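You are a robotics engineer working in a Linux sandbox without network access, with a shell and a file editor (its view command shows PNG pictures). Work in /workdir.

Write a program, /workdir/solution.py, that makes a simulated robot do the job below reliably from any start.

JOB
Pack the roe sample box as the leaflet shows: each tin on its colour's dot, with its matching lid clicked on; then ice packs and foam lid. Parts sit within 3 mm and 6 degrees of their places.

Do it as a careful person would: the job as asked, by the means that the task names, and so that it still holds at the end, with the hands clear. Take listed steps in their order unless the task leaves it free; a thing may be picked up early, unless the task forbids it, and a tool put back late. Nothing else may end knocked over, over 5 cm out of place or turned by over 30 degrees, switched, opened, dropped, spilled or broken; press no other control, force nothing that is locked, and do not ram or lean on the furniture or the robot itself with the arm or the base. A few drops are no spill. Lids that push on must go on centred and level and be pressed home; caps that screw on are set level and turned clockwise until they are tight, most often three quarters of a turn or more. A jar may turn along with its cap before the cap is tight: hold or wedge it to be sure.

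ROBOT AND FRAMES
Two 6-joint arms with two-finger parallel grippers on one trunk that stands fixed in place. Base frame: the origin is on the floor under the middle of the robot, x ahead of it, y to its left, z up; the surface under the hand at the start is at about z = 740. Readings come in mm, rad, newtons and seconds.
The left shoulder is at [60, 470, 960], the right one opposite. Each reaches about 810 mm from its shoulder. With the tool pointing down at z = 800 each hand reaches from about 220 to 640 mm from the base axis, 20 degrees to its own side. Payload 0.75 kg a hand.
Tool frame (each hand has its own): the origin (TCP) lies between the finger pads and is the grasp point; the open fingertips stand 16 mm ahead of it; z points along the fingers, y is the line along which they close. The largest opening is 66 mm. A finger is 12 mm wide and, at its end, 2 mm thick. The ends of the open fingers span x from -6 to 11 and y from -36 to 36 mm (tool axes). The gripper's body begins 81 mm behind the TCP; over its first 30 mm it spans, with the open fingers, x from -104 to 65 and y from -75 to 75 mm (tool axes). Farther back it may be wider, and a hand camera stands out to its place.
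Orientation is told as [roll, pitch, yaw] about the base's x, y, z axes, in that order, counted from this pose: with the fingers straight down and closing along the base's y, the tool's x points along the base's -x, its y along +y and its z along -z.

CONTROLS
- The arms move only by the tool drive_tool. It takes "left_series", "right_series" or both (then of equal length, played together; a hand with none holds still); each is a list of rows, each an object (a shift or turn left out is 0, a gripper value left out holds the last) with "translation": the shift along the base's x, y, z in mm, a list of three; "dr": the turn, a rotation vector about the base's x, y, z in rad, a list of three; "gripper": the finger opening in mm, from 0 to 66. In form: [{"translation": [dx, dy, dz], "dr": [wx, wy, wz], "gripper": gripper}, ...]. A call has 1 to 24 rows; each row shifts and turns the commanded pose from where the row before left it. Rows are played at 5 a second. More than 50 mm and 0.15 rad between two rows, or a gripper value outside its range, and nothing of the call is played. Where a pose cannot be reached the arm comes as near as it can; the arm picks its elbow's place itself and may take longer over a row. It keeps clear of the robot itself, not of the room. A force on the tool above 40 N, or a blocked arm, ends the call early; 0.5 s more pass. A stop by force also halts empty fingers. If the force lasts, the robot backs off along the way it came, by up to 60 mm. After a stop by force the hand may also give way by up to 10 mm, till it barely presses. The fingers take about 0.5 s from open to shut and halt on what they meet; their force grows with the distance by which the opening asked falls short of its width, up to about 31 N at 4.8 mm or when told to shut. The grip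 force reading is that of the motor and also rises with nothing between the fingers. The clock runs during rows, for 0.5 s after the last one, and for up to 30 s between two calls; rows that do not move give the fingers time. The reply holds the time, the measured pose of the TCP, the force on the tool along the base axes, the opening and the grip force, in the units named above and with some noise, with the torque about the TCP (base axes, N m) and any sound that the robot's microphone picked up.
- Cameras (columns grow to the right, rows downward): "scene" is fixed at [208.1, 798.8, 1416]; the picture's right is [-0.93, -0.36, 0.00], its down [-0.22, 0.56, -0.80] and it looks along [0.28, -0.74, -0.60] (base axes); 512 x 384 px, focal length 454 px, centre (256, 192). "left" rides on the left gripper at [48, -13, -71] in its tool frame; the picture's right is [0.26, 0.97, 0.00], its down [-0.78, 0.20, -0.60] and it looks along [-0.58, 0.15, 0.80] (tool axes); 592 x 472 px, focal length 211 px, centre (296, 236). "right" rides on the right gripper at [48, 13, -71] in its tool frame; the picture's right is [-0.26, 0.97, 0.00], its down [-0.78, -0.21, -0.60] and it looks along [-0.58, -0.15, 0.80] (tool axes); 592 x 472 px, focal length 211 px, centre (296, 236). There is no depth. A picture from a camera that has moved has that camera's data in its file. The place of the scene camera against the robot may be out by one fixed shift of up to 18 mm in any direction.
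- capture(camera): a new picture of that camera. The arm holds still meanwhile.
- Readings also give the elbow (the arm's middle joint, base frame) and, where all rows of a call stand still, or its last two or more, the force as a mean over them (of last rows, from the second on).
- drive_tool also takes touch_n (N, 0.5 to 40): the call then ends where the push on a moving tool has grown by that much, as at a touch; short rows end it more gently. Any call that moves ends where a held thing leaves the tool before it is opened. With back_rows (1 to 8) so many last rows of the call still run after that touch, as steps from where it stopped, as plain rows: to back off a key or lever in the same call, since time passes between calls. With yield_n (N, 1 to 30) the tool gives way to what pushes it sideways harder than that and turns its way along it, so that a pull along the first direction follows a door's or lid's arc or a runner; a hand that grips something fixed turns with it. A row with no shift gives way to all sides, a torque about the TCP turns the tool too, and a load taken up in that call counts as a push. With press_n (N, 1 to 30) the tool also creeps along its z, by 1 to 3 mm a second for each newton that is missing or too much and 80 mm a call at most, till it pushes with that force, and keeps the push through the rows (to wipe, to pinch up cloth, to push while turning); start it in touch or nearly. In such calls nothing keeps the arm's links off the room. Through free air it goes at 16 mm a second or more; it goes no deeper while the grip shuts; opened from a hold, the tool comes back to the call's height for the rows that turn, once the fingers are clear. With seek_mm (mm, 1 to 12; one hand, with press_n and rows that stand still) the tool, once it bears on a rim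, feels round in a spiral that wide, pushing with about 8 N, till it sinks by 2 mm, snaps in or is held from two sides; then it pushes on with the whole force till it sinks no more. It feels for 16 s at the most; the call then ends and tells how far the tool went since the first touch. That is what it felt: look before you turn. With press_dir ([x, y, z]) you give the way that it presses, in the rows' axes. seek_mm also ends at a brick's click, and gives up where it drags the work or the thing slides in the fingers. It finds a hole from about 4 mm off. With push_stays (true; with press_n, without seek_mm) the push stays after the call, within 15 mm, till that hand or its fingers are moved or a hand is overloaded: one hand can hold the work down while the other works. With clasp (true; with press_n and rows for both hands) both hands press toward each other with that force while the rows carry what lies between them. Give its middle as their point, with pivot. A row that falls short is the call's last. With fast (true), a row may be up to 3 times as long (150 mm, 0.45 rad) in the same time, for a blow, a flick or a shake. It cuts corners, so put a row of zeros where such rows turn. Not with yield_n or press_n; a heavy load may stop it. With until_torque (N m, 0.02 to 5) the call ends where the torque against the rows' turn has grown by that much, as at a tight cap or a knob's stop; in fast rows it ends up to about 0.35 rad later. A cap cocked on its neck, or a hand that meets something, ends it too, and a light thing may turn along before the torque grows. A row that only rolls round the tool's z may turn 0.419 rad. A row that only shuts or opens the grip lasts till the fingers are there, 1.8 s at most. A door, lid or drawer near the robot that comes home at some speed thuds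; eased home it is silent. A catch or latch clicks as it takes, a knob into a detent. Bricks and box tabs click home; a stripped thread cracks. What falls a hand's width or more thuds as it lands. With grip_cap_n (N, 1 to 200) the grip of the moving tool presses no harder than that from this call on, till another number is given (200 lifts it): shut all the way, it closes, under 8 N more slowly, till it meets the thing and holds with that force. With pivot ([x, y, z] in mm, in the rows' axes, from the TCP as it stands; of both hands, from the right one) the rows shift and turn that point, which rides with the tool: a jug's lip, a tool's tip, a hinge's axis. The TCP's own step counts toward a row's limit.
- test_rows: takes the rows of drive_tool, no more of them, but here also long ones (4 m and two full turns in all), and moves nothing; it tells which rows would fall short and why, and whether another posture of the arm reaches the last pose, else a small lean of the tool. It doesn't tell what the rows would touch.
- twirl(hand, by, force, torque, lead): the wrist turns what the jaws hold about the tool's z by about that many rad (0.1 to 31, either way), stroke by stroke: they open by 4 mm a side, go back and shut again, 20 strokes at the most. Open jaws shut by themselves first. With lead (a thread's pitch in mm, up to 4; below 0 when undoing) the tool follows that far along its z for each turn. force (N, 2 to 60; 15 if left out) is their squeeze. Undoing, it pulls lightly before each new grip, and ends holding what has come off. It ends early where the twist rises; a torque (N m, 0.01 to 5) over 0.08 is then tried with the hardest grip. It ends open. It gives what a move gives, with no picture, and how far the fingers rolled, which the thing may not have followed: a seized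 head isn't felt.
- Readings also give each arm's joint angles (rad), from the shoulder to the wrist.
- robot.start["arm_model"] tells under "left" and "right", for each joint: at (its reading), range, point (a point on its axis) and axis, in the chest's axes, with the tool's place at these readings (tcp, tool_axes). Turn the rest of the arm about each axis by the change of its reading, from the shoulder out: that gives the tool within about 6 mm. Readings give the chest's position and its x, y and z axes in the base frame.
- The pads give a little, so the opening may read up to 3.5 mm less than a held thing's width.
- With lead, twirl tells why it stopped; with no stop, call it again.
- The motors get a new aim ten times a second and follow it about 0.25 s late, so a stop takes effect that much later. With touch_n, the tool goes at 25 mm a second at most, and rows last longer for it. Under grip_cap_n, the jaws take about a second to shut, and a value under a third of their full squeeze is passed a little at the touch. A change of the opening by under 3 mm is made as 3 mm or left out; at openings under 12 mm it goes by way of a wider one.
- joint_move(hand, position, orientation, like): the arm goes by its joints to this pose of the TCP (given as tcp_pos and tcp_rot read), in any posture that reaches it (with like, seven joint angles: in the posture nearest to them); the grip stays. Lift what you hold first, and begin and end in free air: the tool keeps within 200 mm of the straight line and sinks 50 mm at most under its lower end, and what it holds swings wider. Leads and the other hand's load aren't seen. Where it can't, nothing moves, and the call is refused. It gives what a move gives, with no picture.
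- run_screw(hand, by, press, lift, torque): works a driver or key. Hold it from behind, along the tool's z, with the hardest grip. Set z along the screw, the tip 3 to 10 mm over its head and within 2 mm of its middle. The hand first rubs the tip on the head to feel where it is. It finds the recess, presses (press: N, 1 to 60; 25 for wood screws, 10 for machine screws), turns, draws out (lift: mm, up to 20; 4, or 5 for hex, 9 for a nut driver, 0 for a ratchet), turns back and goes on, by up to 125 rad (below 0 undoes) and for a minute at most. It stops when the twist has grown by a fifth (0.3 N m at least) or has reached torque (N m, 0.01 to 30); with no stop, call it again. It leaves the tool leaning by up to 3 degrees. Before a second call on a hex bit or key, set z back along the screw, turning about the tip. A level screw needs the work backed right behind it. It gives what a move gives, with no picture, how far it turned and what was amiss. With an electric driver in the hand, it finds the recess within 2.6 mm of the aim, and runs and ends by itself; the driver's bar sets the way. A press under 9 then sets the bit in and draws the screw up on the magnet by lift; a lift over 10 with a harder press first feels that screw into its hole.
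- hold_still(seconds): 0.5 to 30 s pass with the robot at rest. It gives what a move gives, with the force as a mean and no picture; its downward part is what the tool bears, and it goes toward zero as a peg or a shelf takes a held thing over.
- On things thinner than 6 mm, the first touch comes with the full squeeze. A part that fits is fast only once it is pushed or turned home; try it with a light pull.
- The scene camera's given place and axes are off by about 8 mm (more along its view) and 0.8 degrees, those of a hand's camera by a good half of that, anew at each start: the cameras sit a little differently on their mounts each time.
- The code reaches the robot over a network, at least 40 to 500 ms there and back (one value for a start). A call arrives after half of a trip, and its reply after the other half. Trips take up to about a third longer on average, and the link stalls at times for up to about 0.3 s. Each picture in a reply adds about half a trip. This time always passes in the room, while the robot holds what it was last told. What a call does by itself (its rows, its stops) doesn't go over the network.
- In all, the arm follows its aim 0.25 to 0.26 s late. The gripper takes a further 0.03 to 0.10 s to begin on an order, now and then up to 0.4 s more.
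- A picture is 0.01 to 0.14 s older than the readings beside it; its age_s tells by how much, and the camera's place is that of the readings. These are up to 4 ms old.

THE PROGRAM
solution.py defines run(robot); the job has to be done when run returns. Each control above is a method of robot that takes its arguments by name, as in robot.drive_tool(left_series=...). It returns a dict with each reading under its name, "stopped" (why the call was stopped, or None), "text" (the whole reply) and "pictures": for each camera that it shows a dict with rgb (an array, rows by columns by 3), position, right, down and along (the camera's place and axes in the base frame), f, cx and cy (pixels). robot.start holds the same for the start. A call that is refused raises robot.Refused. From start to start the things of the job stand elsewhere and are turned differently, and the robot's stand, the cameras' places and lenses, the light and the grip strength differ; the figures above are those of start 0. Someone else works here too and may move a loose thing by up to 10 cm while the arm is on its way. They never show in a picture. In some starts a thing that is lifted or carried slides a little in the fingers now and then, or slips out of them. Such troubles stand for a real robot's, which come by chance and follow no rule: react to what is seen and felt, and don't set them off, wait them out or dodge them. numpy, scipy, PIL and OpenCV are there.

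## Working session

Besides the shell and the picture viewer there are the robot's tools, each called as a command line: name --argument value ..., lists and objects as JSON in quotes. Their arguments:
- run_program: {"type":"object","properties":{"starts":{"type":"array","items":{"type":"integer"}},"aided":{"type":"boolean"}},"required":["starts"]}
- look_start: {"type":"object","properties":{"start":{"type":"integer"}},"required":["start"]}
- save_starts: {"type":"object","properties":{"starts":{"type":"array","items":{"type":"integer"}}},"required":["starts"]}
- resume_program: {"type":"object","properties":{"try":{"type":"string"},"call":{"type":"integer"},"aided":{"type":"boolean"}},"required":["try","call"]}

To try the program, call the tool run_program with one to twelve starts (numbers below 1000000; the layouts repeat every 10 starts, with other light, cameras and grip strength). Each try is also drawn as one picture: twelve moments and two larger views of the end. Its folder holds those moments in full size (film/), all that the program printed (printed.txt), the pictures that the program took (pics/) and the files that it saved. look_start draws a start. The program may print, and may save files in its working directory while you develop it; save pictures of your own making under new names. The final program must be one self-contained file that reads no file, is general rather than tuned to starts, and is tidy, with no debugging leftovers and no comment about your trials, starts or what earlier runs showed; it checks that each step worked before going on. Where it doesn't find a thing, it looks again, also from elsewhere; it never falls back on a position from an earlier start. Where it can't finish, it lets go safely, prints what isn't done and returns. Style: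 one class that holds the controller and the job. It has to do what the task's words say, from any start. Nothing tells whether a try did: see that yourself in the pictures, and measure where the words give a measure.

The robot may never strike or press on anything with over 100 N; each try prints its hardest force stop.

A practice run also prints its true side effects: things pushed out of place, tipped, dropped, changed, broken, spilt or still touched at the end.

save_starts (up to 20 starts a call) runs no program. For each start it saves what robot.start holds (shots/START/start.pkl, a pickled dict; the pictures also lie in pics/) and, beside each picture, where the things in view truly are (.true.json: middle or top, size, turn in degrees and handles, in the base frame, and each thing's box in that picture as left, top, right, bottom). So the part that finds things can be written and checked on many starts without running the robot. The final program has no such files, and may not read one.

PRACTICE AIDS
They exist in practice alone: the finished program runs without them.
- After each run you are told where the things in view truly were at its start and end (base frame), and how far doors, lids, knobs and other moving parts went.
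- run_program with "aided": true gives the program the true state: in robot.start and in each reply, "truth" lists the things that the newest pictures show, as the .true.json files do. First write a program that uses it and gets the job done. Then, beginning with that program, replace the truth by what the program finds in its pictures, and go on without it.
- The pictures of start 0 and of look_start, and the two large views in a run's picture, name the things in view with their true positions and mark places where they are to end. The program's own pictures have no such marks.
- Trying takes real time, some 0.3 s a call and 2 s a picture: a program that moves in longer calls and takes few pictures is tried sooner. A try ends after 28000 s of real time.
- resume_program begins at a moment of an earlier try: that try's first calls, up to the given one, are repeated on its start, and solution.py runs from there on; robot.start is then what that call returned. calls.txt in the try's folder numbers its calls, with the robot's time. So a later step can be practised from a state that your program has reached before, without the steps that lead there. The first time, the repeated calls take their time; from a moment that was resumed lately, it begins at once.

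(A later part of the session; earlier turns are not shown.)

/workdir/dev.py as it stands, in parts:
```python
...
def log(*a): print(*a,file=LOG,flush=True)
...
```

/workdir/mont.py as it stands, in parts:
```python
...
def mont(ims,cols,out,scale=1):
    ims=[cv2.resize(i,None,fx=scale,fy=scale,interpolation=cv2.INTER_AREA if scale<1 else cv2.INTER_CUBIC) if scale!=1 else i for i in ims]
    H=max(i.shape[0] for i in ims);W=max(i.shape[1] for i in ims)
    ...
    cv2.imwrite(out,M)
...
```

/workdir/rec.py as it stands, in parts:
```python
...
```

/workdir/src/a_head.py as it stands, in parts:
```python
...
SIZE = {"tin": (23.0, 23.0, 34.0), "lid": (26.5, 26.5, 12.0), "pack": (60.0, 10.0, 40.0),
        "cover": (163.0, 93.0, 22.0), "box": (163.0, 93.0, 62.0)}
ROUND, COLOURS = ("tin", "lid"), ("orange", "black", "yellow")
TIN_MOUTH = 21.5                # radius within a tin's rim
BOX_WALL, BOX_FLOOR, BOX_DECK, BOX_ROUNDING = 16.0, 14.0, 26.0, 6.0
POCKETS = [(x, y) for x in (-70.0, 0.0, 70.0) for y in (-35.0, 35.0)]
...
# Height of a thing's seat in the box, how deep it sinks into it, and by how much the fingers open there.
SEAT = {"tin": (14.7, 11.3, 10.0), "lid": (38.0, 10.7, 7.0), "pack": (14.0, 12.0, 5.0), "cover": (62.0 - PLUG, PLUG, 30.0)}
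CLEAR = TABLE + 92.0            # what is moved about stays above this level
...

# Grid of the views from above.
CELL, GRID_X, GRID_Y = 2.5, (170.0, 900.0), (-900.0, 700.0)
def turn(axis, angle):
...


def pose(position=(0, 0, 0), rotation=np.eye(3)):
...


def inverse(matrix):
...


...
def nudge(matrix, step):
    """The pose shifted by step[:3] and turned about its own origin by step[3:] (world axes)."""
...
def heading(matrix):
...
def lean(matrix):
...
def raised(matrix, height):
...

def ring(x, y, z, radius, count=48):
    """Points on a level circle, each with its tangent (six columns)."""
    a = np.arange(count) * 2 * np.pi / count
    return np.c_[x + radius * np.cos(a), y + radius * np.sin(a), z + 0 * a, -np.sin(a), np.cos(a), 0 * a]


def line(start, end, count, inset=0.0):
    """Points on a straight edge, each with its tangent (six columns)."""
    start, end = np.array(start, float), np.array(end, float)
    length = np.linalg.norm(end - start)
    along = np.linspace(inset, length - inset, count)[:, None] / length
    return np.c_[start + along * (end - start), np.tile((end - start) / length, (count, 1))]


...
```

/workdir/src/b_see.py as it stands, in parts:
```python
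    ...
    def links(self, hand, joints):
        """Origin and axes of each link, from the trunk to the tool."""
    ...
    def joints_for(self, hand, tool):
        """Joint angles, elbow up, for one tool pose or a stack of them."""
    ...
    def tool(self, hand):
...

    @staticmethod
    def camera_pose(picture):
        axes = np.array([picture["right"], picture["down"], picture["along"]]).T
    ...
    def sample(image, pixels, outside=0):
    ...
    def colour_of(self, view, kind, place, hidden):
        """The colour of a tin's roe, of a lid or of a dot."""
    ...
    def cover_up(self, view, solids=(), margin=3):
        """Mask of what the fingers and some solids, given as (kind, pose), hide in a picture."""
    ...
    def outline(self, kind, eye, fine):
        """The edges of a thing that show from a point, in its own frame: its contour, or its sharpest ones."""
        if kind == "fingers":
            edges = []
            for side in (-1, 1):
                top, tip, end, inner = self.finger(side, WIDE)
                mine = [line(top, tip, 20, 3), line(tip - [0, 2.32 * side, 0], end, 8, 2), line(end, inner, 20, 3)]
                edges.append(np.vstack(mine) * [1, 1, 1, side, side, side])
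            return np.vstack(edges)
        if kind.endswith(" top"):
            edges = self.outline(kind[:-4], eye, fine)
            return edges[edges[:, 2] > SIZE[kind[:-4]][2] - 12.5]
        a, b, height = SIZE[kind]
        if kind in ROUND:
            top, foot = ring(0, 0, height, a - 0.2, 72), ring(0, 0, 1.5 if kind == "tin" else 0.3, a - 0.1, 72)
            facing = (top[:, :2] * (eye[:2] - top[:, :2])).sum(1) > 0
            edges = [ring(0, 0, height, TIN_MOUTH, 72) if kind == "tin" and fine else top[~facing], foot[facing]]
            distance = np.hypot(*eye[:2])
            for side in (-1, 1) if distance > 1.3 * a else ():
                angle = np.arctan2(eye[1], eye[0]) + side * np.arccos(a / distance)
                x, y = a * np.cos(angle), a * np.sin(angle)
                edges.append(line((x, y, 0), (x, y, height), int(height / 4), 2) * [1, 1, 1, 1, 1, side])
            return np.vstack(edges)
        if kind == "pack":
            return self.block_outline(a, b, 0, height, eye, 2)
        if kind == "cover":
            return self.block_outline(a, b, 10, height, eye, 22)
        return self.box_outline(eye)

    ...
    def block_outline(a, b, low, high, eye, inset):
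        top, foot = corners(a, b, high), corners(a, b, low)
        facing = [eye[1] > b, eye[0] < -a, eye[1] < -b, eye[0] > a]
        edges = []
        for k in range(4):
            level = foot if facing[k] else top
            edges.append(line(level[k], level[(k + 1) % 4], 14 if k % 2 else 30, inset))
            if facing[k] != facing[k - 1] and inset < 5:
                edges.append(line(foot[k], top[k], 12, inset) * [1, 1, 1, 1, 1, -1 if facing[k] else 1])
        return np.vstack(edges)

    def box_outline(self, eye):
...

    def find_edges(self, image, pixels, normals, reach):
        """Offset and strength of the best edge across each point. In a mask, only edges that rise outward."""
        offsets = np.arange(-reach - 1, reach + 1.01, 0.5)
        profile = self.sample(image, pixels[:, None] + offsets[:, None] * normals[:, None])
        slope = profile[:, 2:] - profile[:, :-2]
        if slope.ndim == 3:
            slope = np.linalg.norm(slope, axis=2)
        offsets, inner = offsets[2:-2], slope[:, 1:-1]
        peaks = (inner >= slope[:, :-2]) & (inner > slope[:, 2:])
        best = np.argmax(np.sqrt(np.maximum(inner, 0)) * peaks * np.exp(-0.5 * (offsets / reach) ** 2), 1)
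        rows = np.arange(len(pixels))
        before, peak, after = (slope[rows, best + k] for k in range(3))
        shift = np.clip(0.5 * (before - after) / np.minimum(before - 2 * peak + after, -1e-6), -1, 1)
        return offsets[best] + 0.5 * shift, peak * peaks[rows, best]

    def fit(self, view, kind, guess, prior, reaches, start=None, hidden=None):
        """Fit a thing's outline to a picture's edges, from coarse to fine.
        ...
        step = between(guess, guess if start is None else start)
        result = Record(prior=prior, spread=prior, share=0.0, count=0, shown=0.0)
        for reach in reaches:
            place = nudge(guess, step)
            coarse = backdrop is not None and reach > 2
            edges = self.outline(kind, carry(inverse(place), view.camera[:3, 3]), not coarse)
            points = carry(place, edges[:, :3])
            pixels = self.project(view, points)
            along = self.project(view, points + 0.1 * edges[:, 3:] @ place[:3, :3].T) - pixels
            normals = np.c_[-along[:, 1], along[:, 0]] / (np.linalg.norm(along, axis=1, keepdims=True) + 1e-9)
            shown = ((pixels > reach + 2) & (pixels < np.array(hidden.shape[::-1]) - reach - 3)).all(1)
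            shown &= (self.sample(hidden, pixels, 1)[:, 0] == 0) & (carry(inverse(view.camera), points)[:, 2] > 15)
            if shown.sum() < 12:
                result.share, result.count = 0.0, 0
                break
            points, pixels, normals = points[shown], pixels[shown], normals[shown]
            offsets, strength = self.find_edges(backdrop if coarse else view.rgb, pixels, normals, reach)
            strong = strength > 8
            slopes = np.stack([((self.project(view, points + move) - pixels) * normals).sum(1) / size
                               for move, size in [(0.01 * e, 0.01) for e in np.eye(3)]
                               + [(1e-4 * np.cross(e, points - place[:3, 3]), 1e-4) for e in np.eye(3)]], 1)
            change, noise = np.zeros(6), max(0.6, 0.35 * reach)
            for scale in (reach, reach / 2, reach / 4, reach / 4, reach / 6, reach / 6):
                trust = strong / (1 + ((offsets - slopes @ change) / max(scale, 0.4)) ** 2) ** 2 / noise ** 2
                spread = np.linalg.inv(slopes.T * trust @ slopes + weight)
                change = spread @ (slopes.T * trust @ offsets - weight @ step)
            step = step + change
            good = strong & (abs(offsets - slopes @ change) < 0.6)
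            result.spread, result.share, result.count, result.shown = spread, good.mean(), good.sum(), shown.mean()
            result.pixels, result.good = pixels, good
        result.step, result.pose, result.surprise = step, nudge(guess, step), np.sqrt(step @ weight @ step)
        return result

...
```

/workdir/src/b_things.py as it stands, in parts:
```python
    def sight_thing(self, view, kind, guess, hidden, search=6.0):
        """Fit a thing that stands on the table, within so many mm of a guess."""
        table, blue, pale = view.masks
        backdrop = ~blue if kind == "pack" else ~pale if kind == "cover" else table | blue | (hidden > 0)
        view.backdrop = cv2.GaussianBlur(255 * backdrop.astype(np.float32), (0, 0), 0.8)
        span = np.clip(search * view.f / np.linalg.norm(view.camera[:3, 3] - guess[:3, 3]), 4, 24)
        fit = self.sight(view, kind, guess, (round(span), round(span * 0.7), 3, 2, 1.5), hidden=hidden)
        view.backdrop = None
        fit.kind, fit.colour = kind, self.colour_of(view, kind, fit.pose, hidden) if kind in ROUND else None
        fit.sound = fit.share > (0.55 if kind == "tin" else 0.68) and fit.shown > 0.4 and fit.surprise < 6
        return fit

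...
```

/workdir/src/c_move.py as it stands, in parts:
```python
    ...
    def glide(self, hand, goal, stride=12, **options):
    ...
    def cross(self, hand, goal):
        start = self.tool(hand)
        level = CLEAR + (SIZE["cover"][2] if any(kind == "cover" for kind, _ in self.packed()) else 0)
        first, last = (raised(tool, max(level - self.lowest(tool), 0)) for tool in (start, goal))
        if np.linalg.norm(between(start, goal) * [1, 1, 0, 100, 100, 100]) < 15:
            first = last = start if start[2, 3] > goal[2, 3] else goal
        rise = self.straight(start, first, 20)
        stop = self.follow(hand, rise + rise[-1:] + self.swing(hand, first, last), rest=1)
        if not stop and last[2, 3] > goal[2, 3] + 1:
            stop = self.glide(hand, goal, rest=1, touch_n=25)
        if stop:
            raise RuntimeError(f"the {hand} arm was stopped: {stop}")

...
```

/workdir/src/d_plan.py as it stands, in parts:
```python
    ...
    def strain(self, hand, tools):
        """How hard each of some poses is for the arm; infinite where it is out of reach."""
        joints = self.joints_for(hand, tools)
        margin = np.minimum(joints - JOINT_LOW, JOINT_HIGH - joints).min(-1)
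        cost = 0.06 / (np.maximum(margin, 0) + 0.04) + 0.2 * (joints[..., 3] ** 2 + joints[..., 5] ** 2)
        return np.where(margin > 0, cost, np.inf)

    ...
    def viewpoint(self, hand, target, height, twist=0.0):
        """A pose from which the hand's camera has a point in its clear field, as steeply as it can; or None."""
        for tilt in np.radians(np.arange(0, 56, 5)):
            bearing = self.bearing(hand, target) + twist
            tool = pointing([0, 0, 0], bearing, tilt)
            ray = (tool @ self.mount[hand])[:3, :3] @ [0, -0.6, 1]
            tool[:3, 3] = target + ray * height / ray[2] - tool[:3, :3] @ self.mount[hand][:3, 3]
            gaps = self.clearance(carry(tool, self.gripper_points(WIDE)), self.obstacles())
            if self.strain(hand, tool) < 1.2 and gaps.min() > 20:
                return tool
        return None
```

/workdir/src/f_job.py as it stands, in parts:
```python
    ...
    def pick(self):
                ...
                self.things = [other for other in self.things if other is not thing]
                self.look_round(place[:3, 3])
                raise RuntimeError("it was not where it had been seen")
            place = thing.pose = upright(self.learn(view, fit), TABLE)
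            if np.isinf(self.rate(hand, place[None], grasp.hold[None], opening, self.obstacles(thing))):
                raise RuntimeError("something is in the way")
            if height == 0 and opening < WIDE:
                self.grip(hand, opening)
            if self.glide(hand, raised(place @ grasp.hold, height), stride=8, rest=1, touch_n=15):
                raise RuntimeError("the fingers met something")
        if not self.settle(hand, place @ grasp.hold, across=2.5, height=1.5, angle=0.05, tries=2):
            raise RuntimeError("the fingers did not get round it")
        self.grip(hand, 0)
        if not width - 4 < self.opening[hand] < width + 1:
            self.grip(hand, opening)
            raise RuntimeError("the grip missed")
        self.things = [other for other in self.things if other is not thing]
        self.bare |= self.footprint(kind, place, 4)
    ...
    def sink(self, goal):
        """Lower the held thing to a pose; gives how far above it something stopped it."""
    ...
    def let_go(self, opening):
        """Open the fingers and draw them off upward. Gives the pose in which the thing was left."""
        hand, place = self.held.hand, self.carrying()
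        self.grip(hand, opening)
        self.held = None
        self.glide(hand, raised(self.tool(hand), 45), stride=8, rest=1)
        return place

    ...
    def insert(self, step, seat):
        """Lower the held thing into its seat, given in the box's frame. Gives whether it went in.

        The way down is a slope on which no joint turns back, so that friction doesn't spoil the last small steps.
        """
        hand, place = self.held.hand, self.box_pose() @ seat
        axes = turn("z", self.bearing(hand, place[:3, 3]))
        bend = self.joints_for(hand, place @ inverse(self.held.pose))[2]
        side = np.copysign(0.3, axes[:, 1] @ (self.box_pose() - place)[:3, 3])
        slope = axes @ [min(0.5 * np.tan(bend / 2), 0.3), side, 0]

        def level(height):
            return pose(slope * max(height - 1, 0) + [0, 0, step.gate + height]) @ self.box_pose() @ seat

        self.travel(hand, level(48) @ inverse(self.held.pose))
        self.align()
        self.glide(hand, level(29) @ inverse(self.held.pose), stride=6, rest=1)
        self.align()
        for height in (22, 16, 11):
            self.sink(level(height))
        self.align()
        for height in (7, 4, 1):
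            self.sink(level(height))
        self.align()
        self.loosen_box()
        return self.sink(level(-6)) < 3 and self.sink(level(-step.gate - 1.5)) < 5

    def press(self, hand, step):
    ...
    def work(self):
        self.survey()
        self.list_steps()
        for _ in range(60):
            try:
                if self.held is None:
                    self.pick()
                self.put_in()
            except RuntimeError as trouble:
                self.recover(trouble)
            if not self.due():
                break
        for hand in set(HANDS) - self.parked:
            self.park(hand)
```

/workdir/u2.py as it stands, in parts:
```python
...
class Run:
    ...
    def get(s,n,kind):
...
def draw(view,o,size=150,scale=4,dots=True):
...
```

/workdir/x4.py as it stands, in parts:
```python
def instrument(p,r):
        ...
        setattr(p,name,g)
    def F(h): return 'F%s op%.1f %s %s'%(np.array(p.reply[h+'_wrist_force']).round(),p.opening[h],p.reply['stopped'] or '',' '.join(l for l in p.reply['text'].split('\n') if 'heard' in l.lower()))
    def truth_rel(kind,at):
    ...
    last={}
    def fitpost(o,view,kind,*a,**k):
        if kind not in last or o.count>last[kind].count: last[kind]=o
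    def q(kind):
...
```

```bash
cd /workdir && python3 - <<'EOF'
def sub(f,*pairs):
    s=open(f).read()
    for a,b in pairs:
        assert a in s,(f,a);s=s.replace(a,b)
    open(f,'w').write(s)
open('ed.py','w').write('''def sub(f,*pairs):
    f=f if '/' in f or f.endswith('.py') and not f[1]=='_' else '/workdir/src/'+f;s=open(f).read()
    for a,b in pairs:
        assert s.count(a)==1,(f,s.count(a),a);s=s.replace(a,b)
    open(f,'w').write(s)
def between(f,a,b,new):
    f=f if '/' in f or f.endswith('.py') and not f[1]=='_' else '/workdir/src/'+f;s=open(f).read()
    i=s.index(a);j=s.index(b,i+1) if b else len(s);open(f,'w').write(s[:i]+new+s[j:])
''')
sub('src/c_move.py',('stop = self.glide(hand, goal, rest=1, touch_n=25)','stop = self.glide(hand, goal, rest=1)'))
sub('src/d_plan.py',('''        cost = 0.06 / (np.maximum(margin, 0) + 0.04) + 0.2 * (joints[..., 3] ** 2 + joints[..., 5] ** 2)
''','''        stretch = np.maximum(1.3 - joints[..., 2], 0)
        cost = 0.06 / (np.maximum(margin, 0) + 0.04) + 0.2 * (joints[..., 3] ** 2 + joints[..., 5] ** 2) + 6 * stretch ** 2
'''),('self.strain(hand, tool) < 1.2','self.strain(hand, tool) < 2.5'))
sub('src/a_head.py',('"tin": (14.7, 11.3, 10.0)','"tin": (14.0, 12.0, 10.0)'))
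sub('src/b_things.py',('(0.55 if kind == "tin" else 0.68)','(0.4 if kind == "tin" else 0.68)'))
sub('src/f_job.py',('''            if self.glide(hand, raised(place @ grasp.hold, height), stride=8, rest=1, touch_n=15):
                raise''','''            goal = raised(place @ grasp.hold, height)
            if self.glide(hand, goal, stride=8, rest=1) or self.tool(hand)[2, 3] > goal[2, 3] + 10:
                raise'''),('stride=8, rest=1, touch_n=15)','stride=8, rest=1)'),
('''        bend = self.joints_for(hand, place @ inverse(self.held.pose))[2]
''','''        wrist, forearm = self.links(hand, self.joints_for(hand, place @ inverse(self.held.pose)))[4]
        by_shoulder, by_elbow = (-arm[2] / np.hypot(*arm[:2]) for arm in (wrist - self.shoulder[hand], forearm[:, 0]))
'''),('min(0.5 * np.tan(bend / 2), 0.3)','min(0.7 * by_shoulder + 0.3 * by_elbow, 0.3)'),
('''        return self.sink(level(-6)) < 3 and self.sink(level(-step.gate - 1.5)) < 5
''','''        return all(any(self.sink(level(height)) < 3.5 for _ in range(2)) for height in (-7, -step.gate - 0.5))
'''),('for _ in range(60)','for _ in range(30)'))
sub('x4.py',('''    def fitpost(o,view,kind,*a,**k):
''','''    FF=open('fits.pkl','wb')
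    def fitpost(o,view,kind,*a,**k):
        if kind!='fingers': pickle.dump((r.n,kind,{a:getattr(view,a) for a in ('hand','camera','f','centre','opening','read')},{a:b for a,b in vars(o).items()},p.mount,p.balance),FF);FF.flush()
'''),("p.reply['stopped'] or ''","(p.reply['stopped'] or '')[:90]"))
EOF
python3 build.py dev.py x4.py
```

```text
(no output)
```

run_program --starts '[4,8]' --aided true

```text
start 4: the program ran to its end; ended at 597 s after 348 calls; force stops 1, the hardest at 48 N; side effects: rb box broken; picture: runs/011_start4/film.png
truly, at the start (base frame, mm): orange roe tin middle [379.0, 84.0, 757.0], turned -77.0 degrees; orange roe tin middle [514.0, -76.0, 757.0], turned -81.0 degrees; black roe tin middle [590.0, 115.0, 757.0], turned -47.0 degrees; black roe tin middle [647.0, -255.0, 757.0], turned -20.0 degrees; yellow roe tin middle [281.0, 15.0, 757.0], turned 66.0 degrees; yellow roe tin middle [512.0, 206.0, 757.0], turned -132.0 degrees; small ice pack middle [337.0, -241.0, 760.0], turned -93.0 degrees; small ice pack middle [324.0, -401.0, 760.0], turned 39.0 degrees; foam box lid middle [386.0, -681.0, 762.0], turned -80.0 degrees; orange tin lid middle [360.0, 231.0, 746.0], turned 153.0 degrees; orange tin lid middle [276.0, -226.0, 746.0], turned -164.0 degrees; black tin lid middle [575.0, 18.0, 746.0], turned 25.0 degrees; black tin lid middle [291.0, -112.0, 746.0], turned 61.0 degrees; yellow tin lid middle [243.0, 112.0, 746.0], turned -52.0 degrees; yellow tin lid middle [383.0, -19.0, 746.0], turned 120.0 degrees; foam sample box middle [495.0, -300.0, 771.0], turned -90.0 degrees
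truly, at the end (base frame, mm): orange roe tin middle [533.0, -229.0, 769.0], turned -107.0 degrees; orange roe tin middle [462.0, -228.0, 769.0], turned -125.0 degrees; black roe tin middle [463.0, -300.0, 769.0], turned -105.0 degrees; black roe tin middle [531.0, -300.0, 769.0], turned -20.0 degrees; yellow roe tin middle [532.0, -370.0, 769.0], turned -9.0 degrees; yellow roe tin middle [462.0, -369.0, 769.0], turned 136.0 degrees; small ice pack middle [337.0, -241.0, 760.0], turned -93.0 degrees; small ice pack middle [324.0, -401.0, 760.0], turned 39.0 degrees; foam box lid middle [386.0, -681.0, 762.0], turned -80.0 degrees; orange tin lid middle [360.0, 231.0, 746.0], turned 153.0 degrees; orange tin lid middle [276.0, -226.0, 746.0], turned -164.0 degrees; black tin lid middle [575.0, 18.0, 746.0], turned 25.0 degrees; black tin lid middle [450.0, -314.0, 784.0], turned 33.0 degrees; yellow tin lid middle [243.0, 112.0, 746.0], turned -52.0 degrees; yellow tin lid middle [383.0, -19.0, 746.0], turned 120.0 degrees; foam sample box middle [497.0, -299.0, 770.0], turned -90.0 degrees
348 LookupError('no click')
348 done 7

start 8: the program ran to its end; ended at 755 s after 499 calls; force stops 0; side effects: rb tin4 on the floor; picture: runs/011_start8/film.png
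truly, at the start (base frame, mm): orange roe tin middle [649.0, 222.0, 757.0], turned 165.0 degrees; orange roe tin middle [421.0, 380.0, 757.0], turned -79.0 degrees; black roe tin middle [771.0, 311.0, 757.0], turned 139.0 degrees; black roe tin middle [516.0, 198.0, 757.0], turned -163.0 degrees; yellow roe tin middle [676.0, 299.0, 757.0], turned 73.0 degrees; yellow roe tin middle [373.0, 301.0, 757.0], turned -89.0 degrees; small ice pack middle [274.0, -95.0, 760.0], turned 88.0 degrees; small ice pack middle [367.0, -79.0, 760.0], turned 93.0 degrees; foam box lid middle [526.0, -467.0, 762.0], turned -84.0 degrees; orange tin lid middle [343.0, 142.0, 746.0], turned 123.0 degrees; orange tin lid middle [511.0, 116.0, 746.0], turned -59.0 degrees; black tin lid middle [295.0, 397.0, 746.0], turned 80.0 degrees; black tin lid middle [291.0, 31.0, 746.0], turned 47.0 degrees; yellow tin lid middle [294.0, 226.0, 746.0], turned -83.0 degrees; yellow tin lid middle [560.0, 276.0, 746.0], turned 179.0 degrees; foam sample box middle [495.0, -100.0, 771.0], turned -90.0 degrees
truly, at the end (base frame, mm): orange roe tin middle [532.0, -31.0, 771.0], turned 167.0 degrees; orange roe tin middle [462.0, -31.0, 771.0], turned -139.0 degrees; black roe tin middle [461.0, -101.0, 771.0], turned 79.0 degrees; black roe tin middle [530.0, -102.0, 771.0], turned -179.0 degrees; yellow roe tin middle [630.0, 617.0, 17.0], turned 103.0 degrees; yellow roe tin middle [531.0, -172.0, 771.0], turned 121.0 degrees; small ice pack middle [274.0, -95.0, 760.0], turned 88.0 degrees; small ice pack middle [367.0, -79.0, 760.0], turned 93.0 degrees; foam box lid middle [526.0, -467.0, 762.0], turned -84.0 degrees; orange tin lid middle [343.0, 142.0, 746.0], turned 123.0 degrees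; orange tin lid middle [511.0, 116.0, 746.0], turned -59.0 degrees; black tin lid middle [295.0, 397.0, 746.0], turned 80.0 degrees; black tin lid middle [291.0, 31.0, 746.0], turned 47.0 degrees; yellow tin lid middle [294.0, 226.0, 746.0], turned -83.0 degrees; yellow tin lid middle [560.0, 276.0, 746.0], turned 179.0 degrees; tape dispenser middle [840.0, -600.0, 776.0], turned -84.0 degrees
499 LookupError('none was found within reach')
499 done 5
```

```bash
cd /workdir; grep -v -E "pick $" runs/011_start4/log.txt | cut -c1-175 | awk '/choose_thing lid/{n=1} n' | grep -v -E "^ |Trace"; echo; grep -E "insert|sight_seated|recover|play" runs/011_start4/log.txt | cut -c1-150 | head -22
```

```text
312   choose_thing lid black [ 293. -112.] right cost 1.6 tilt 0
316   learn lid 0.97/76/1.00 sur 0.3 step [-0.1  0.6 -0.2 -0.  -0.  -0. ]
318   learn lid 0.97/76/1.00 sur 0.3 step [ 0.1 -0.2 -0.2 -0.   0.   0. ]
320   learn lid 0.94/73/1.00 sur 0.2 step [ 0.3 -0.1 -0.1 -0.   0.1 -0. ]
321   settle True [ 0.8  1.8  1.   0.2  0.  -0.2]
322   pick held [ 2.3  0.  21.7] op 51.6
322 insert lid [  0. -35.] right
324   align True box 0.93/149 held 0.84/54 rel(rad,tan,z) [  6.9 -14.4  57.5] lean 0.7 yaw -60.3 inhand [ 1.4  0.  21.7] est-true [ 0.6  0.1 -0.5]
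326   align True box 0.95/134 held 0.79/50 rel(rad,tan,z) [ 7.3 -7.7 40.3] lean 1.2 yaw -59.7 inhand [ 1.3  0.1 22. ] est-true [ 0.7  0.7 -0.7]
327   sink [ 0.7 -0.2  0.8  0.8 -0.8  0.4] F[3. 1. 5.] op51.6  
328   sink [ 0.2  0.9  0.1  0.9 -0.9  0.4] F[2. 1. 5.] op51.6  
329   sink [-0.3 -0.3  0.   0.8 -0.8  0.4] F[2. 1. 4.] op51.6  
330   align True box 0.93/112 held 0.79/56 rel(rad,tan,z) [10.3 -3.1 13.7] lean 7.9 yaw -59.6 inhand [-8.  -1.2 29.6] est-true [ 8.7  4.2 -8.3]
331   sink [ -4.   -2.3 -10.7  -4.2   8.5   0.4] F[13.  6. -6.] op51.6  
332   sink [-4.7 -1.5 -4.5 -4.4  9.   0.3] F[ 1. -0. -8.] op51.6  
333   sink [ 0.8  0.2  3.4 -4.2  8.6  0.3] F[-3. -2. -6.] op51.6  
334   align True box 0.95/125 held 0.73/53 rel(rad,tan,z) [ 0.9  0.2 14.9] lean 9.2 yaw -59.5 inhand [-8.1 -1.2 29.9] est-true [ 8.8  3.6 -9.1]
335   sink [ 6.4  3.1 11.  -3.3  7.1  0.4] F[-1. -1.  3.] op51.6  
336   sink [ 2.4  1.2  0.9 -3.2  6.8  0.4] F[2. 0. 5.] op51.6  
337   sink [ 0.9  0.3  1.3 -3.1  6.6  0.3] F[5. 1. 7.] op51.6  
337   insert True
339 press 
343   creep [ 4.3  1.8 36.9] F[ 0. -0. 39.] op0.0  
344   play F[-2. -1.  2.] op0.6 stopped in row 2 (right hand): the force on the tool passed its limit at 48 N (the reading 
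344   creep [ 4.   2.8 37.4] F[-2. -1.  2.] op0.6 stopped in row 2 (right hand): the force on the tool passed its limit at 48 N (the reading 
345   creep [14.   6.5 54.6] F[-9. -3. -1.] op0.0  
346   press False
348   sight_seated box 0.51/85 top 0.15/12 None 
LookupError: no click


90 insert tin [70. 35.] right
105   insert True
109   sight_seated box 0.99/285 top 0.88/69 [ 0.8 -1.5  2.2 -1.1  0.2  0. ] est-true [-1.5  0.2  2.2]
118 insert tin [-70.  35.] right
133   insert True
137   sight_seated box 0.95/174 top 0.90/70 [-1.   0.4 -0.  -0.6  0.7  0. ] est-true [ 0.5 -0.1 -0. ]
147 recover RuntimeError('the fingers did not get round it')
156 insert tin [-70. -35.] right
171   insert True
175   sight_seated box 0.88/261 top 0.92/72 [-0.9  0.2  0.1 -0.3  0.4  0. ] est-true [ 0.2 -0.   0.1]
185 insert tin [ 0. 35.] right
200   insert True
204   sight_seated box 0.95/117 top 0.96/75 [ 0.6  0.2 -1.  -0.3  0.1  0. ] est-true [ 0.2  0.3 -1. ]
234 recover RuntimeError('the fingers did not get round it')
243 insert tin [ 70. -35.] right
258   insert True
262   sight_seated box 0.99/188 top 0.78/61 [ 0.1 -0.8  1.8 -1.9  0.7 -0. ] est-true [-0.9  0.   1.8]
293 insert tin [  0. -35.] right
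308   insert True
312   sight_seated box 0.97/147 top 0.96/75 [-0.9  0.5 -1.3 -0.2 -0.2 -0. ] est-true [ 0.5 -0.  -1.3]
322 insert lid [  0. -35.] right
337   insert True
```

```bash
cd /workdir && grep -E "choose_|insert|sight_seated|recover|play|look_round|survey|pick held" runs/011_start8/log.txt | cut -c1-190
```

```text
0 survey ()
77   choose_thing tin orange [652. 228.] left cost 3.7 tilt 35
82 look_round [652.61 227.64 740.  ]
88 recover RuntimeError('it was not where it had been seen')
88   choose_thing tin orange [672. 177.] left cost 4.0 tilt 40
97   pick held [17.   0.  32.4] op 44.5
97 insert tin [-70.  35.] left
112   insert True
116   sight_seated box 0.85/251 top 0.87/68 [ 0.8  0.8 -0.1 -0.2 -0.2 -0. ] est-true [-0.7  0.4 -0.1]
116   choose_thing tin orange [412. 358.] left cost 4.8 tilt 20
119 look_round [412.12 358.37 740.  ]
125 recover RuntimeError('it was not where it had been seen')
125   choose_thing tin orange [424. 384.] left cost 4.8 tilt 20
134   pick held [ 6.4 -0.  35.9] op 44.6
134 insert tin [-70. -35.] left
149   insert True
153   sight_seated box 0.84/270 top 0.91/71 [-0.   0.6  0.3  0.4 -0.3  0. ] est-true [ 0.2 -0.2  0.3]
153   choose_thing tin black [520. 201.] left cost 12.8 tilt 15
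162   pick held [ 6.7 -0.  36.8] op 44.5
162   choose_spot [430. 160.]
171   choose_thing tin black [432. 158.] right cost 8.5 tilt 45
182   pick held [16.2 -0.  32.2] op 44.5
182 insert tin [ 0. 35.] right
197   insert False
198 recover RuntimeError('it did not go in')
198 insert tin [ 0. 35.] right
213   insert True
217   sight_seated box 0.87/124 top 0.97/76 [-0.3  0.3 -0.7  0.3 -0.1 -0. ] est-true [ 0.3  1.4 -0.7]
217   choose_thing tin yellow [376. 304.] left cost 13.2 tilt 15
227   pick held [ 5.3 -0.  36.3] op 44.6
227   choose_spot [430. 160.]
236   choose_thing tin yellow [430. 159.] right cost 9.6 tilt 45
249   pick held [15.3  0.  30.2] op 44.2
249 insert tin [70. 35.] right
264   insert True
268   sight_seated box 0.87/121 top 0.95/74 [ 1.5  0.6 -0.4  0.6 -0.1 -0. ] est-true [ 0.8 -0.4 -0.4]
268   choose_thing tin yellow [678. 305.] left cost 13.5 tilt 25
278   pick held [ 9.9 -0.  36. ] op 44.6
278   choose_spot [630. 620.]
286   play F[-7. -2.  3.] op65.8  heard: thud
287   choose_thing tin yellow [632. 622.] left cost 12.8 tilt 20
290 look_round [632.23 621.84 740.  ]
296 recover RuntimeError('it was not where it had been seen')
296   choose_thing tin black [776. 317.] left cost 20.3 tilt 45
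305   pick held [16.9  0.  30. ] op 44.5
305   choose_spot [ 350. -200.]
315   choose_thing tin black [ 351. -202.] right cost 1.7 tilt 10
324 look_round [ 352.86 -201.94  740.  ]
330 recover RuntimeError('it was not where it had been seen')
330   choose_thing tin black [ 349. -202.] right cost 1.7 tilt 10
337 look_round [ 352.44 -202.8   740.  ]
343 recover RuntimeError('it was not where it had been seen')
343   choose_thing tin black [ 349. -203.] right cost 1.7 tilt 10
352   pick held [ 4.6 -0.  38.1] op 44.6
352 insert tin [  0. -35.] right
367   insert True
371   sight_seated box 0.88/195 top 0.97/76 [-0.3  0.4 -0.8 -0.4  0.3 -0. ] est-true [ 0.4  0.3 -0.8]
371 survey (1.0,)
435 survey (-1.0,)
    grasp, thing = self.choose_thing()
  File "solution.py", line 1019, in choose_thing
```

```bash
cd /workdir && cat > u3.py <<'EOF'
from u2 import *
R=Run('011_start4');S=Run('011_start8')
print(R.C[343][2]['text'][-300:]);print(R.C[344][2]['stopped'])
ims=[]
for r,n in [(R,99),(R,127),(R,194),(S,106),(S,258),(S,361)]:
    v,o=r.get(n,'tin');ims.append(draw(v,o,140,3,False))
mont(ims,3,'v/a.png')
EOF
python3 u3.py
```

```text
ht_grip_force: 20.4
right_joint angles: [0.403, 0.49, 0.0, 1.735, 0.0, 0.864, -0.103]
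right_elbow: [238.1, -393.9, 1197.0]
right joints allow a turn about the tool's z of: [3.142, -2.967]
chest position: [-0.6, 0.4, 959.9]
chest axes: [[1.0, 0.0, 0.0009], [0.0, 1.0, -0.0003], [-0.0009, 0.0003, 1.0]]
stopped in row 2 (right hand): the force on the tool passed its limit at 48 N (the readings are from after the stop); the commanded pose is now the measured one
```

View /workdir/v/a.png

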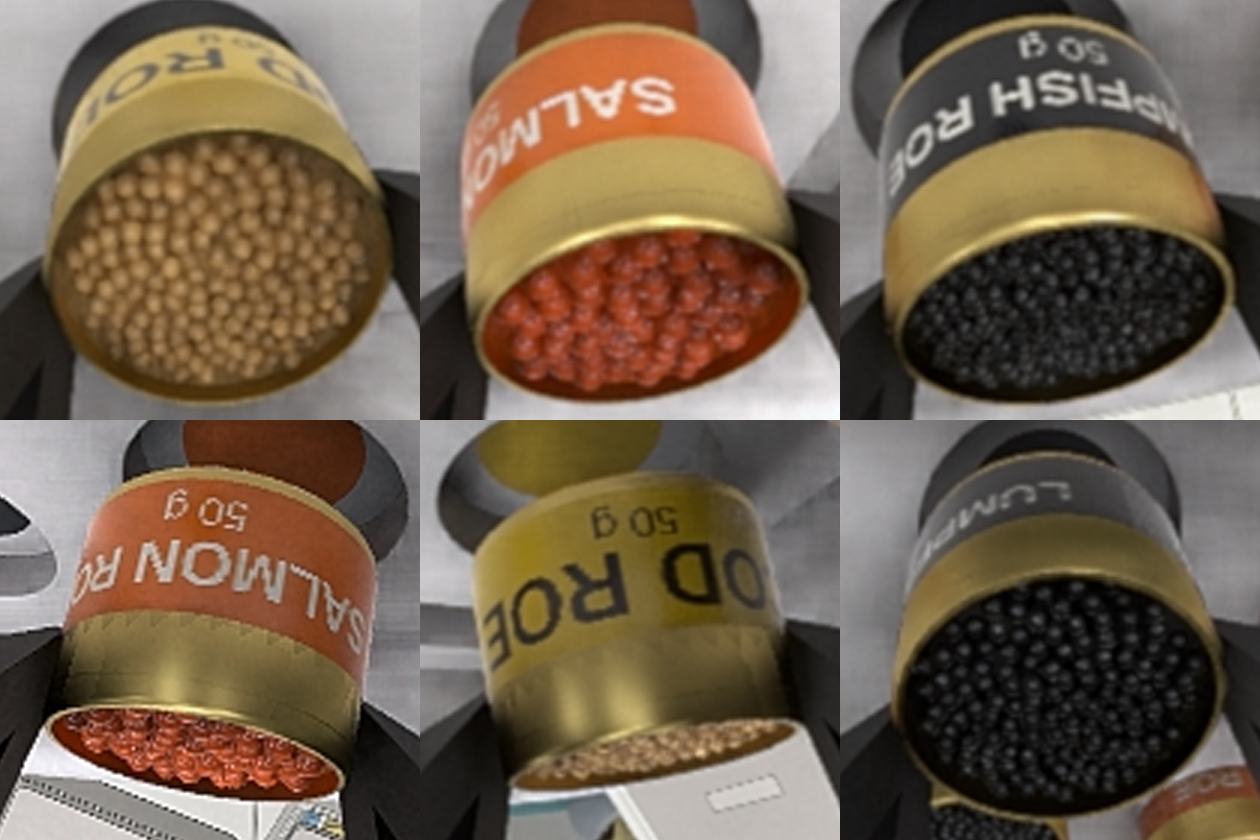

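```bash
cd /workdir && cat > u3.py <<'EOF'
from u2 import *
R=Run('011_start4')
ims=[]
for r,n in [(R,320),(R,326),(R,330)]:
    v,o=r.get(n,'lid');ims.append(draw(v,o,210,2))
print([(f[3]['count'],round(f[3]['share'],2),f[3]['step'].round(1)) for f in R.fits if f[0]==330 and f[1]=='lid'])
v,o=R.get(348,'lid top');ims.append(draw(v,o,210,2))
mont(ims,4,'v/a.png',.78)
EOF
python3 u3.py
```

```text
[(np.int64(52), np.float64(0.81), array([ 0.1, -0.1,  0.2, -0. ,  0. , -0. ])), (np.int64(53), np.float64(0.83), array([ 0.1, -0.1,  0.3, -0. ,  0. , -0. ])), (np.int64(56), np.float64(0.79), array([ 8.8,  3.6, -7.4, -0.1,  0.1, -0. ]))]
```

View /workdir/v/a.png

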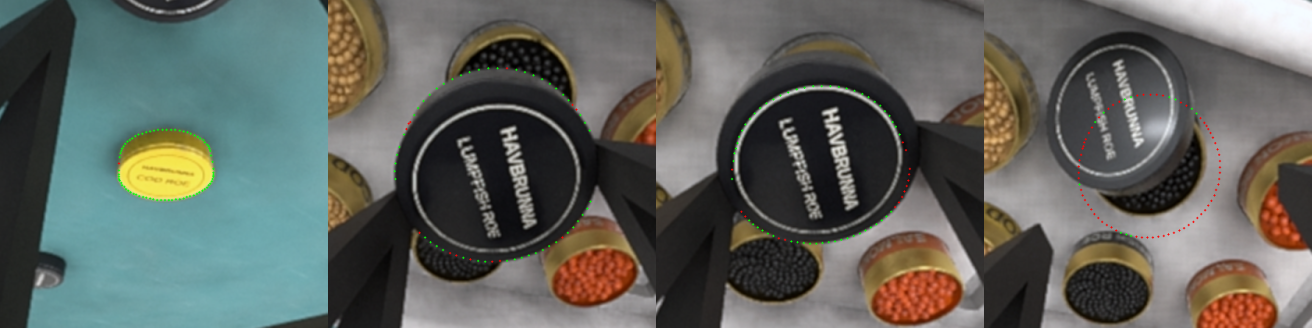

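```bash
cd /workdir && python3 - <<'EOF'
from ed import *
sub('a_head.py',('''def ring(x, y, z, radius, count=48):
    """Points on a level circle, each with its tangent (six columns)."""
    a = np.arange(count) * 2 * np.pi / count
    return np.c_[x + radius * np.cos(a), y + radius * np.sin(a), z + 0 * a, -np.sin(a), np.cos(a), 0 * a]
''','''def ring(x, y, z, radius, count=48, look=STEP):
    """Points on a level circle, each with its tangent and its look (seven columns)."""
    a = np.arange(count) * 2 * np.pi / count
    return np.c_[x + radius * np.cos(a), y + radius * np.sin(a), z + 0 * a, -np.sin(a), np.cos(a), 0 * a, look + 0 * a]
'''),('''def line(start, end, count, inset=0.0):
    """Points on a straight edge, each with its tangent (six columns)."""''','''def line(start, end, count, inset=0.0, look=STEP, way=1):
    """Points on a straight edge, each with its tangent and its look (seven columns)."""'''),
('np.tile((end - start) / length, (count, 1))]','np.tile([*(way * (end - start) / length), look], (count, 1))]'),
('''TIN_MOUTH = 21.5                # radius within a tin's rim
''','''TIN_MOUTH, TIN_RIM = 21.5, 22.6     # radii within and round a tin's rim
LID_RING = 21.0                     # radius of the ring printed on a lid
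'''),('''# Grid of the views''','''# How an edge looks: any change of colour, a change from warm or dark to bluish or white, a thin line.
STEP, SILHOUETTE, STROKE = range(3)

# Grid of the views'''))
between('b_see.py','                mine = [line(top, tip','    @staticmethod\n    def block_outline','''                edges += [line(top, tip, 20, 3, way=side), line(tip - [0, 2.32 * side, 0], end, 8, 2, way=side),
                          line(end, inner, 20, 3, way=side)]
            return np.vstack(edges)
        if kind.endswith(" top"):
            edges = self.outline(kind[:-4], eye, fine)
            return edges[edges[:, 2] > SIZE[kind[:-4]][2] - 12.5]
        a, b, height = SIZE[kind]
        if kind in ROUND:
            return self.round_outline(kind, eye, fine)
        if kind == "pack":
            return self.block_outline(a, b, 0, height, eye, 2)
        if kind == "cover":
            return self.block_outline(a, b, 10, height, eye, 22)
        return self.box_outline(eye)

    @staticmethod
    def round_outline(kind, eye, fine):
        radius, _, height = SIZE[kind]
        if kind == "tin":
            look, top, foot = SILHOUETTE, (height - 0.4, TIN_RIM), (1.5, radius - 0.1)
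            mark = ring(0, 0, height, TIN_MOUTH, 72)
        else:
            look, top, foot = STEP, (height - 0.3, radius - 0.3), (0.3, radius - 0.3)
            mark = ring(0, 0, height, LID_RING, 72, STROKE)
        top, foot = ring(0, 0, *top, 72, look), ring(0, 0, *foot, 72, look)
        facing = (top[:, :2] * (eye[:2] - top[:, :2])).sum(1) > 0
        edges = [top[~facing], foot[facing]]
        if fine:
            edges.append(mark[facing | (kind == "lid")])
        away = np.hypot(*eye[:2])
        for side in (-1, 1) if away > 1.3 * radius else ():
            x, y, _ = (radius - 0.2) * turn("z", np.arctan2(eye[1], eye[0]) + side * np.arccos(radius / away))[:, 0]
            edges.append(line((x, y, 0), (x, y, height), int(height / 4), 2, look, side))
        return np.vstack(edges)

''')
sub('b_see.py',('edges.append(line(foot[k], top[k], 12, inset) * [1, 1, 1, 1, 1, -1 if facing[k] else 1])','edges.append(line(foot[k], top[k], 12, inset, way=-1 if facing[k] else 1))'),
('0.1 * edges[:, 3:] @','0.1 * edges[:, 3:6] @'),
('self.find_edges(backdrop if coarse else view.rgb, pixels, normals, reach)','self.find_edges(backdrop if coarse else view.rgb, pixels, normals, edges[shown, 6], reach)'),
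('            result.pixels, result.good = pixels, good\n','            result.pixels, result.good, result.edges, result.res = pixels, good, edges[shown], np.where(strong, offsets - slopes @ change, np.nan)\n'))
between('b_see.py','    def find_edges','        peaks = (inner','''    def find_edges(self, image, pixels, normals, looks, reach):
        """Offset and strength of the best edge across each point. In a mask, only edges that rise outward."""
        offsets = np.arange(-reach - 2, reach + 2.01, 0.5)
        profile = self.sample(image, pixels[:, None] + offsets[:, None] * normals[:, None])
        slope = profile[:, 4:-2] - profile[:, 2:-4]
        if slope.ndim == 3:
            grey = profile.sum(2) / 2
            sides = grey[:, 3:-3] - np.array([grey[:, :-6], grey[:, 6:]])
            stroke = np.sqrt(np.maximum(sides[0] * sides[1], 0))
            slope = np.choose(looks[:, None].astype(int), [np.linalg.norm(slope, axis=2), slope @ [-0.7, 0, 1.7], stroke])
        offsets, inner = offsets[4:-4], slope[:, 1:-1]
''')
EOF
cat > u4.py <<'EOF'
from u2 import *
import re
def cases(d):
    R=Run(d);out=[]
    for l in open('runs/%s/log.txt'%d):
        m=re.match(r'(\d+)\s+(align|sight_seated|learn)',l)
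        if not m: continue
        n=int(m[1]);T=R.C[n][2].get('truth')
        if m[2]=='learn':
            kind=l.split()[2];F=[f for f in R.fits if f[0]==n and f[1]==kind];f=F[-1];v,_=R.get(n,kind);out.append((R,n,'table',kind,v,Record(**f[3]),None,None));continue
        kinds={f[1] for f in R.fits if f[0]==n}-{'box'};kind=kinds.pop();v,o=R.get(n,kind);bv,b=R.get(n,'box')
        o=Record(**[f for f in R.fits if f[0]==n and f[1]==kind][0][3]) if m[2]=='align' else o
        box=v.camera@inverse(bv.camera)@b.pose;B=[t for t in T if 'sample' in t['name']][0];k=kind.split()[0]
        c=box[:3,3];Rb=box[:3,:3]@turn('z',-heading(box))
        C=[t for t in T if {'tin':'roe tin','lid':'tin lid','pack':'pack','cover':'box lid'}[k] in t['name']]
        P=[(c+Rb@(np.array(t['centre'])-(B['centre'][:2]+[740])-[0,0,t['size'][2]/2]),t['name'][0]) for t in C];t=min(P,key=lambda q:np.linalg.norm(q[0]-o.pose[:3,3]))
        out.append((R,n,'hand' if m[2]=='align' else 'seat',kind,v,o,t[0],t[1]))
    return out
def ev(CS,show=None):
    from collections import defaultdict
    A=defaultdict(list);RS=defaultdict(list);ims=[]
    for R,n,where,kind,v,o,true,col in CS:
        g=nudge(o.pose,-o.step);f=R.p.fit(v,kind,g,o.prior,(4,2,1.5,1.5),o.pose)
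        if f.count==0: continue
        if col is None: col=(R.p.colour_of(v,kind,f.pose,R.p.cover_up(v)) or '?')[0] if kind in ROUND else '-'
        ray=f.pose[:3,3]+[0,0,20]-v.camera[:3,3];D=np.linalg.norm(ray);ray/=D
        e=(f.pose[:3,3]-true) if true is not None else f.step[:3]*np.nan
        A[kind,where,col].append([f.share,e@ray,np.linalg.norm(e-(e@ray)*ray),np.degrees(lean(f.pose))])
        for key in {(round(z,1),int(k)) for z,k in f.edges[:,[2,6]] if not 2<z<SIZE[kind.split()[0]][2]-1.5}:
            m=(abs(f.edges[:,2]-key[0])<.06)&(f.edges[:,6]==key[1]);RS[kind,where,col,key].append((np.nanmedian(f.res[m])*D/v.f,f.good[m].mean()))
        if show and (R.C[n] is not None) and show(n,where,kind,col,f): ims.append(draw(v,f,150,2.8))
    for k in sorted(A):
        a=np.array(A[k]);print(k,len(a),'share %.2f min %.2f depth %.1f+-%.1f lat %.1f lean %.1f'%(a[:,0].mean(),a[:,0].min(),a[:,1].mean(),a[:,1].std(),a[:,2].mean(),a[:,3].mean()),' '.join('%s:%.2f/%.2f'%(q[3],*np.nanmean(RS[q],0)) for q in sorted(RS) if q[:3]==k))
    if ims: mont(ims[:6],3,'v/a.png')
if __name__=='__main__':
    import warnings;warnings.simplefilter('ignore')
    ev(sum((cases(d) for d in sys.argv[1:]),[]))
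EOF
export OMP_NUM_THREADS=1; python3 u4.py 011_start4 011_start8 | sed 's/np.float64//g'
```

```text
('lid', 'hand', 'b') 4 share 0.66 min 0.45 depth 2.5+-5.5 lat 1.3 lean 2.6 ((0.3), 0):0.11/0.67 ((2.0), 0):-0.15/0.38 ((11.7), 0):-0.17/0.38 ((12.0), 2):-0.08/0.79
('lid', 'table', 'b') 3 share 1.00 min 0.99 depth nan+-nan lat nan lean 0.2 ((0.3), 0):0.01/1.00 ((2.0), 0):-0.07/1.00 ((11.7), 0):-0.01/0.99 ((12.0), 2):0.01/1.00
('lid top', 'seat', 'b') 1 share 0.11 min 0.11 depth 6.7+-0.0 lat 19.5 lean 1.2 ((0.3), 0):0.06/0.26 ((2.0), 0):nan/0.00 ((11.7), 0):0.05/0.10 ((12.0), 2):-0.04/0.08
('tin', 'hand', 'b') 21 share 0.69 min 0.43 depth 0.9+-1.6 lat 0.7 lean 0.8 ((1.5), 1):0.01/0.50 ((2.0), 1):-0.01/0.48 ((33.6), 1):-0.02/0.91 ((34.0), 0):-0.01/0.78
('tin', 'hand', 'o') 16 share 0.79 min 0.63 depth 0.4+-1.1 lat 0.6 lean 0.8 ((1.5), 1):-0.02/0.76 ((2.0), 1):0.17/0.62 ((33.6), 1):-0.01/0.91 ((34.0), 0):0.00/0.81
('tin', 'hand', 'y') 12 share 0.68 min 0.58 depth -0.3+-1.3 lat 0.8 lean 0.9 ((1.5), 1):-0.03/0.50 ((2.0), 1):0.22/0.38 ((33.6), 1):-0.02/0.92 ((34.0), 0):0.03/0.68
('tin', 'table', 'b') 25 share 0.64 min 0.37 depth nan+-nan lat nan lean 0.4 ((1.5), 1):0.07/0.58 ((2.0), 1):-0.29/0.40 ((33.6), 1):-0.15/0.61 ((34.0), 0):-0.06/0.88
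('tin', 'table', 'o') 16 share 0.66 min 0.53 depth nan+-nan lat nan lean 0.5 ((1.5), 1):-0.06/0.66 ((2.0), 1):-0.13/0.50 ((33.6), 1):-0.08/0.64 ((34.0), 0):-0.02/0.75
('tin', 'table', 'y') 21 share 0.66 min 0.57 depth nan+-nan lat nan lean 0.2 ((1.5), 1):0.05/0.63 ((2.0), 1):-0.08/0.38 ((33.6), 1):-0.05/0.70 ((34.0), 0):-0.03/0.77
('tin top', 'seat', 'b') 4 share 0.83 min 0.81 depth 1.7+-1.0 lat 0.8 lean 1.1 ((33.6), 1):0.00/0.80 ((34.0), 0):-0.01/0.98
('tin top', 'seat', 'o') 4 share 0.83 min 0.81 depth 1.0+-1.5 lat 0.5 lean 0.5 ((33.6), 1):-0.01/0.86 ((34.0), 0):-0.01/0.86
('tin top', 'seat', 'y') 3 share 0.80 min 0.72 depth 1.4+-0.8 lat 0.3 lean 0.7 ((33.6), 1):-0.02/0.89 ((34.0), 0):0.01/0.74
```

```bash
cd /workdir && export OMP_NUM_THREADS=1; cat > u5.py <<'EOF'
from u4 import *
import warnings,io,contextlib;warnings.simplefilter('ignore')
CS=cases('011_start4')+cases('011_start8');seen=set()
def show(n,w,k,c,f):
    if (w,c) in seen or k!='tin' or f.share>(.66 if c!='o' else .7): return False
    seen.add((w,c));return True
with contextlib.redirect_stdout(io.StringIO()): ev(CS,show)
EOF
python3 u5.py
```

```text
(no output)
```

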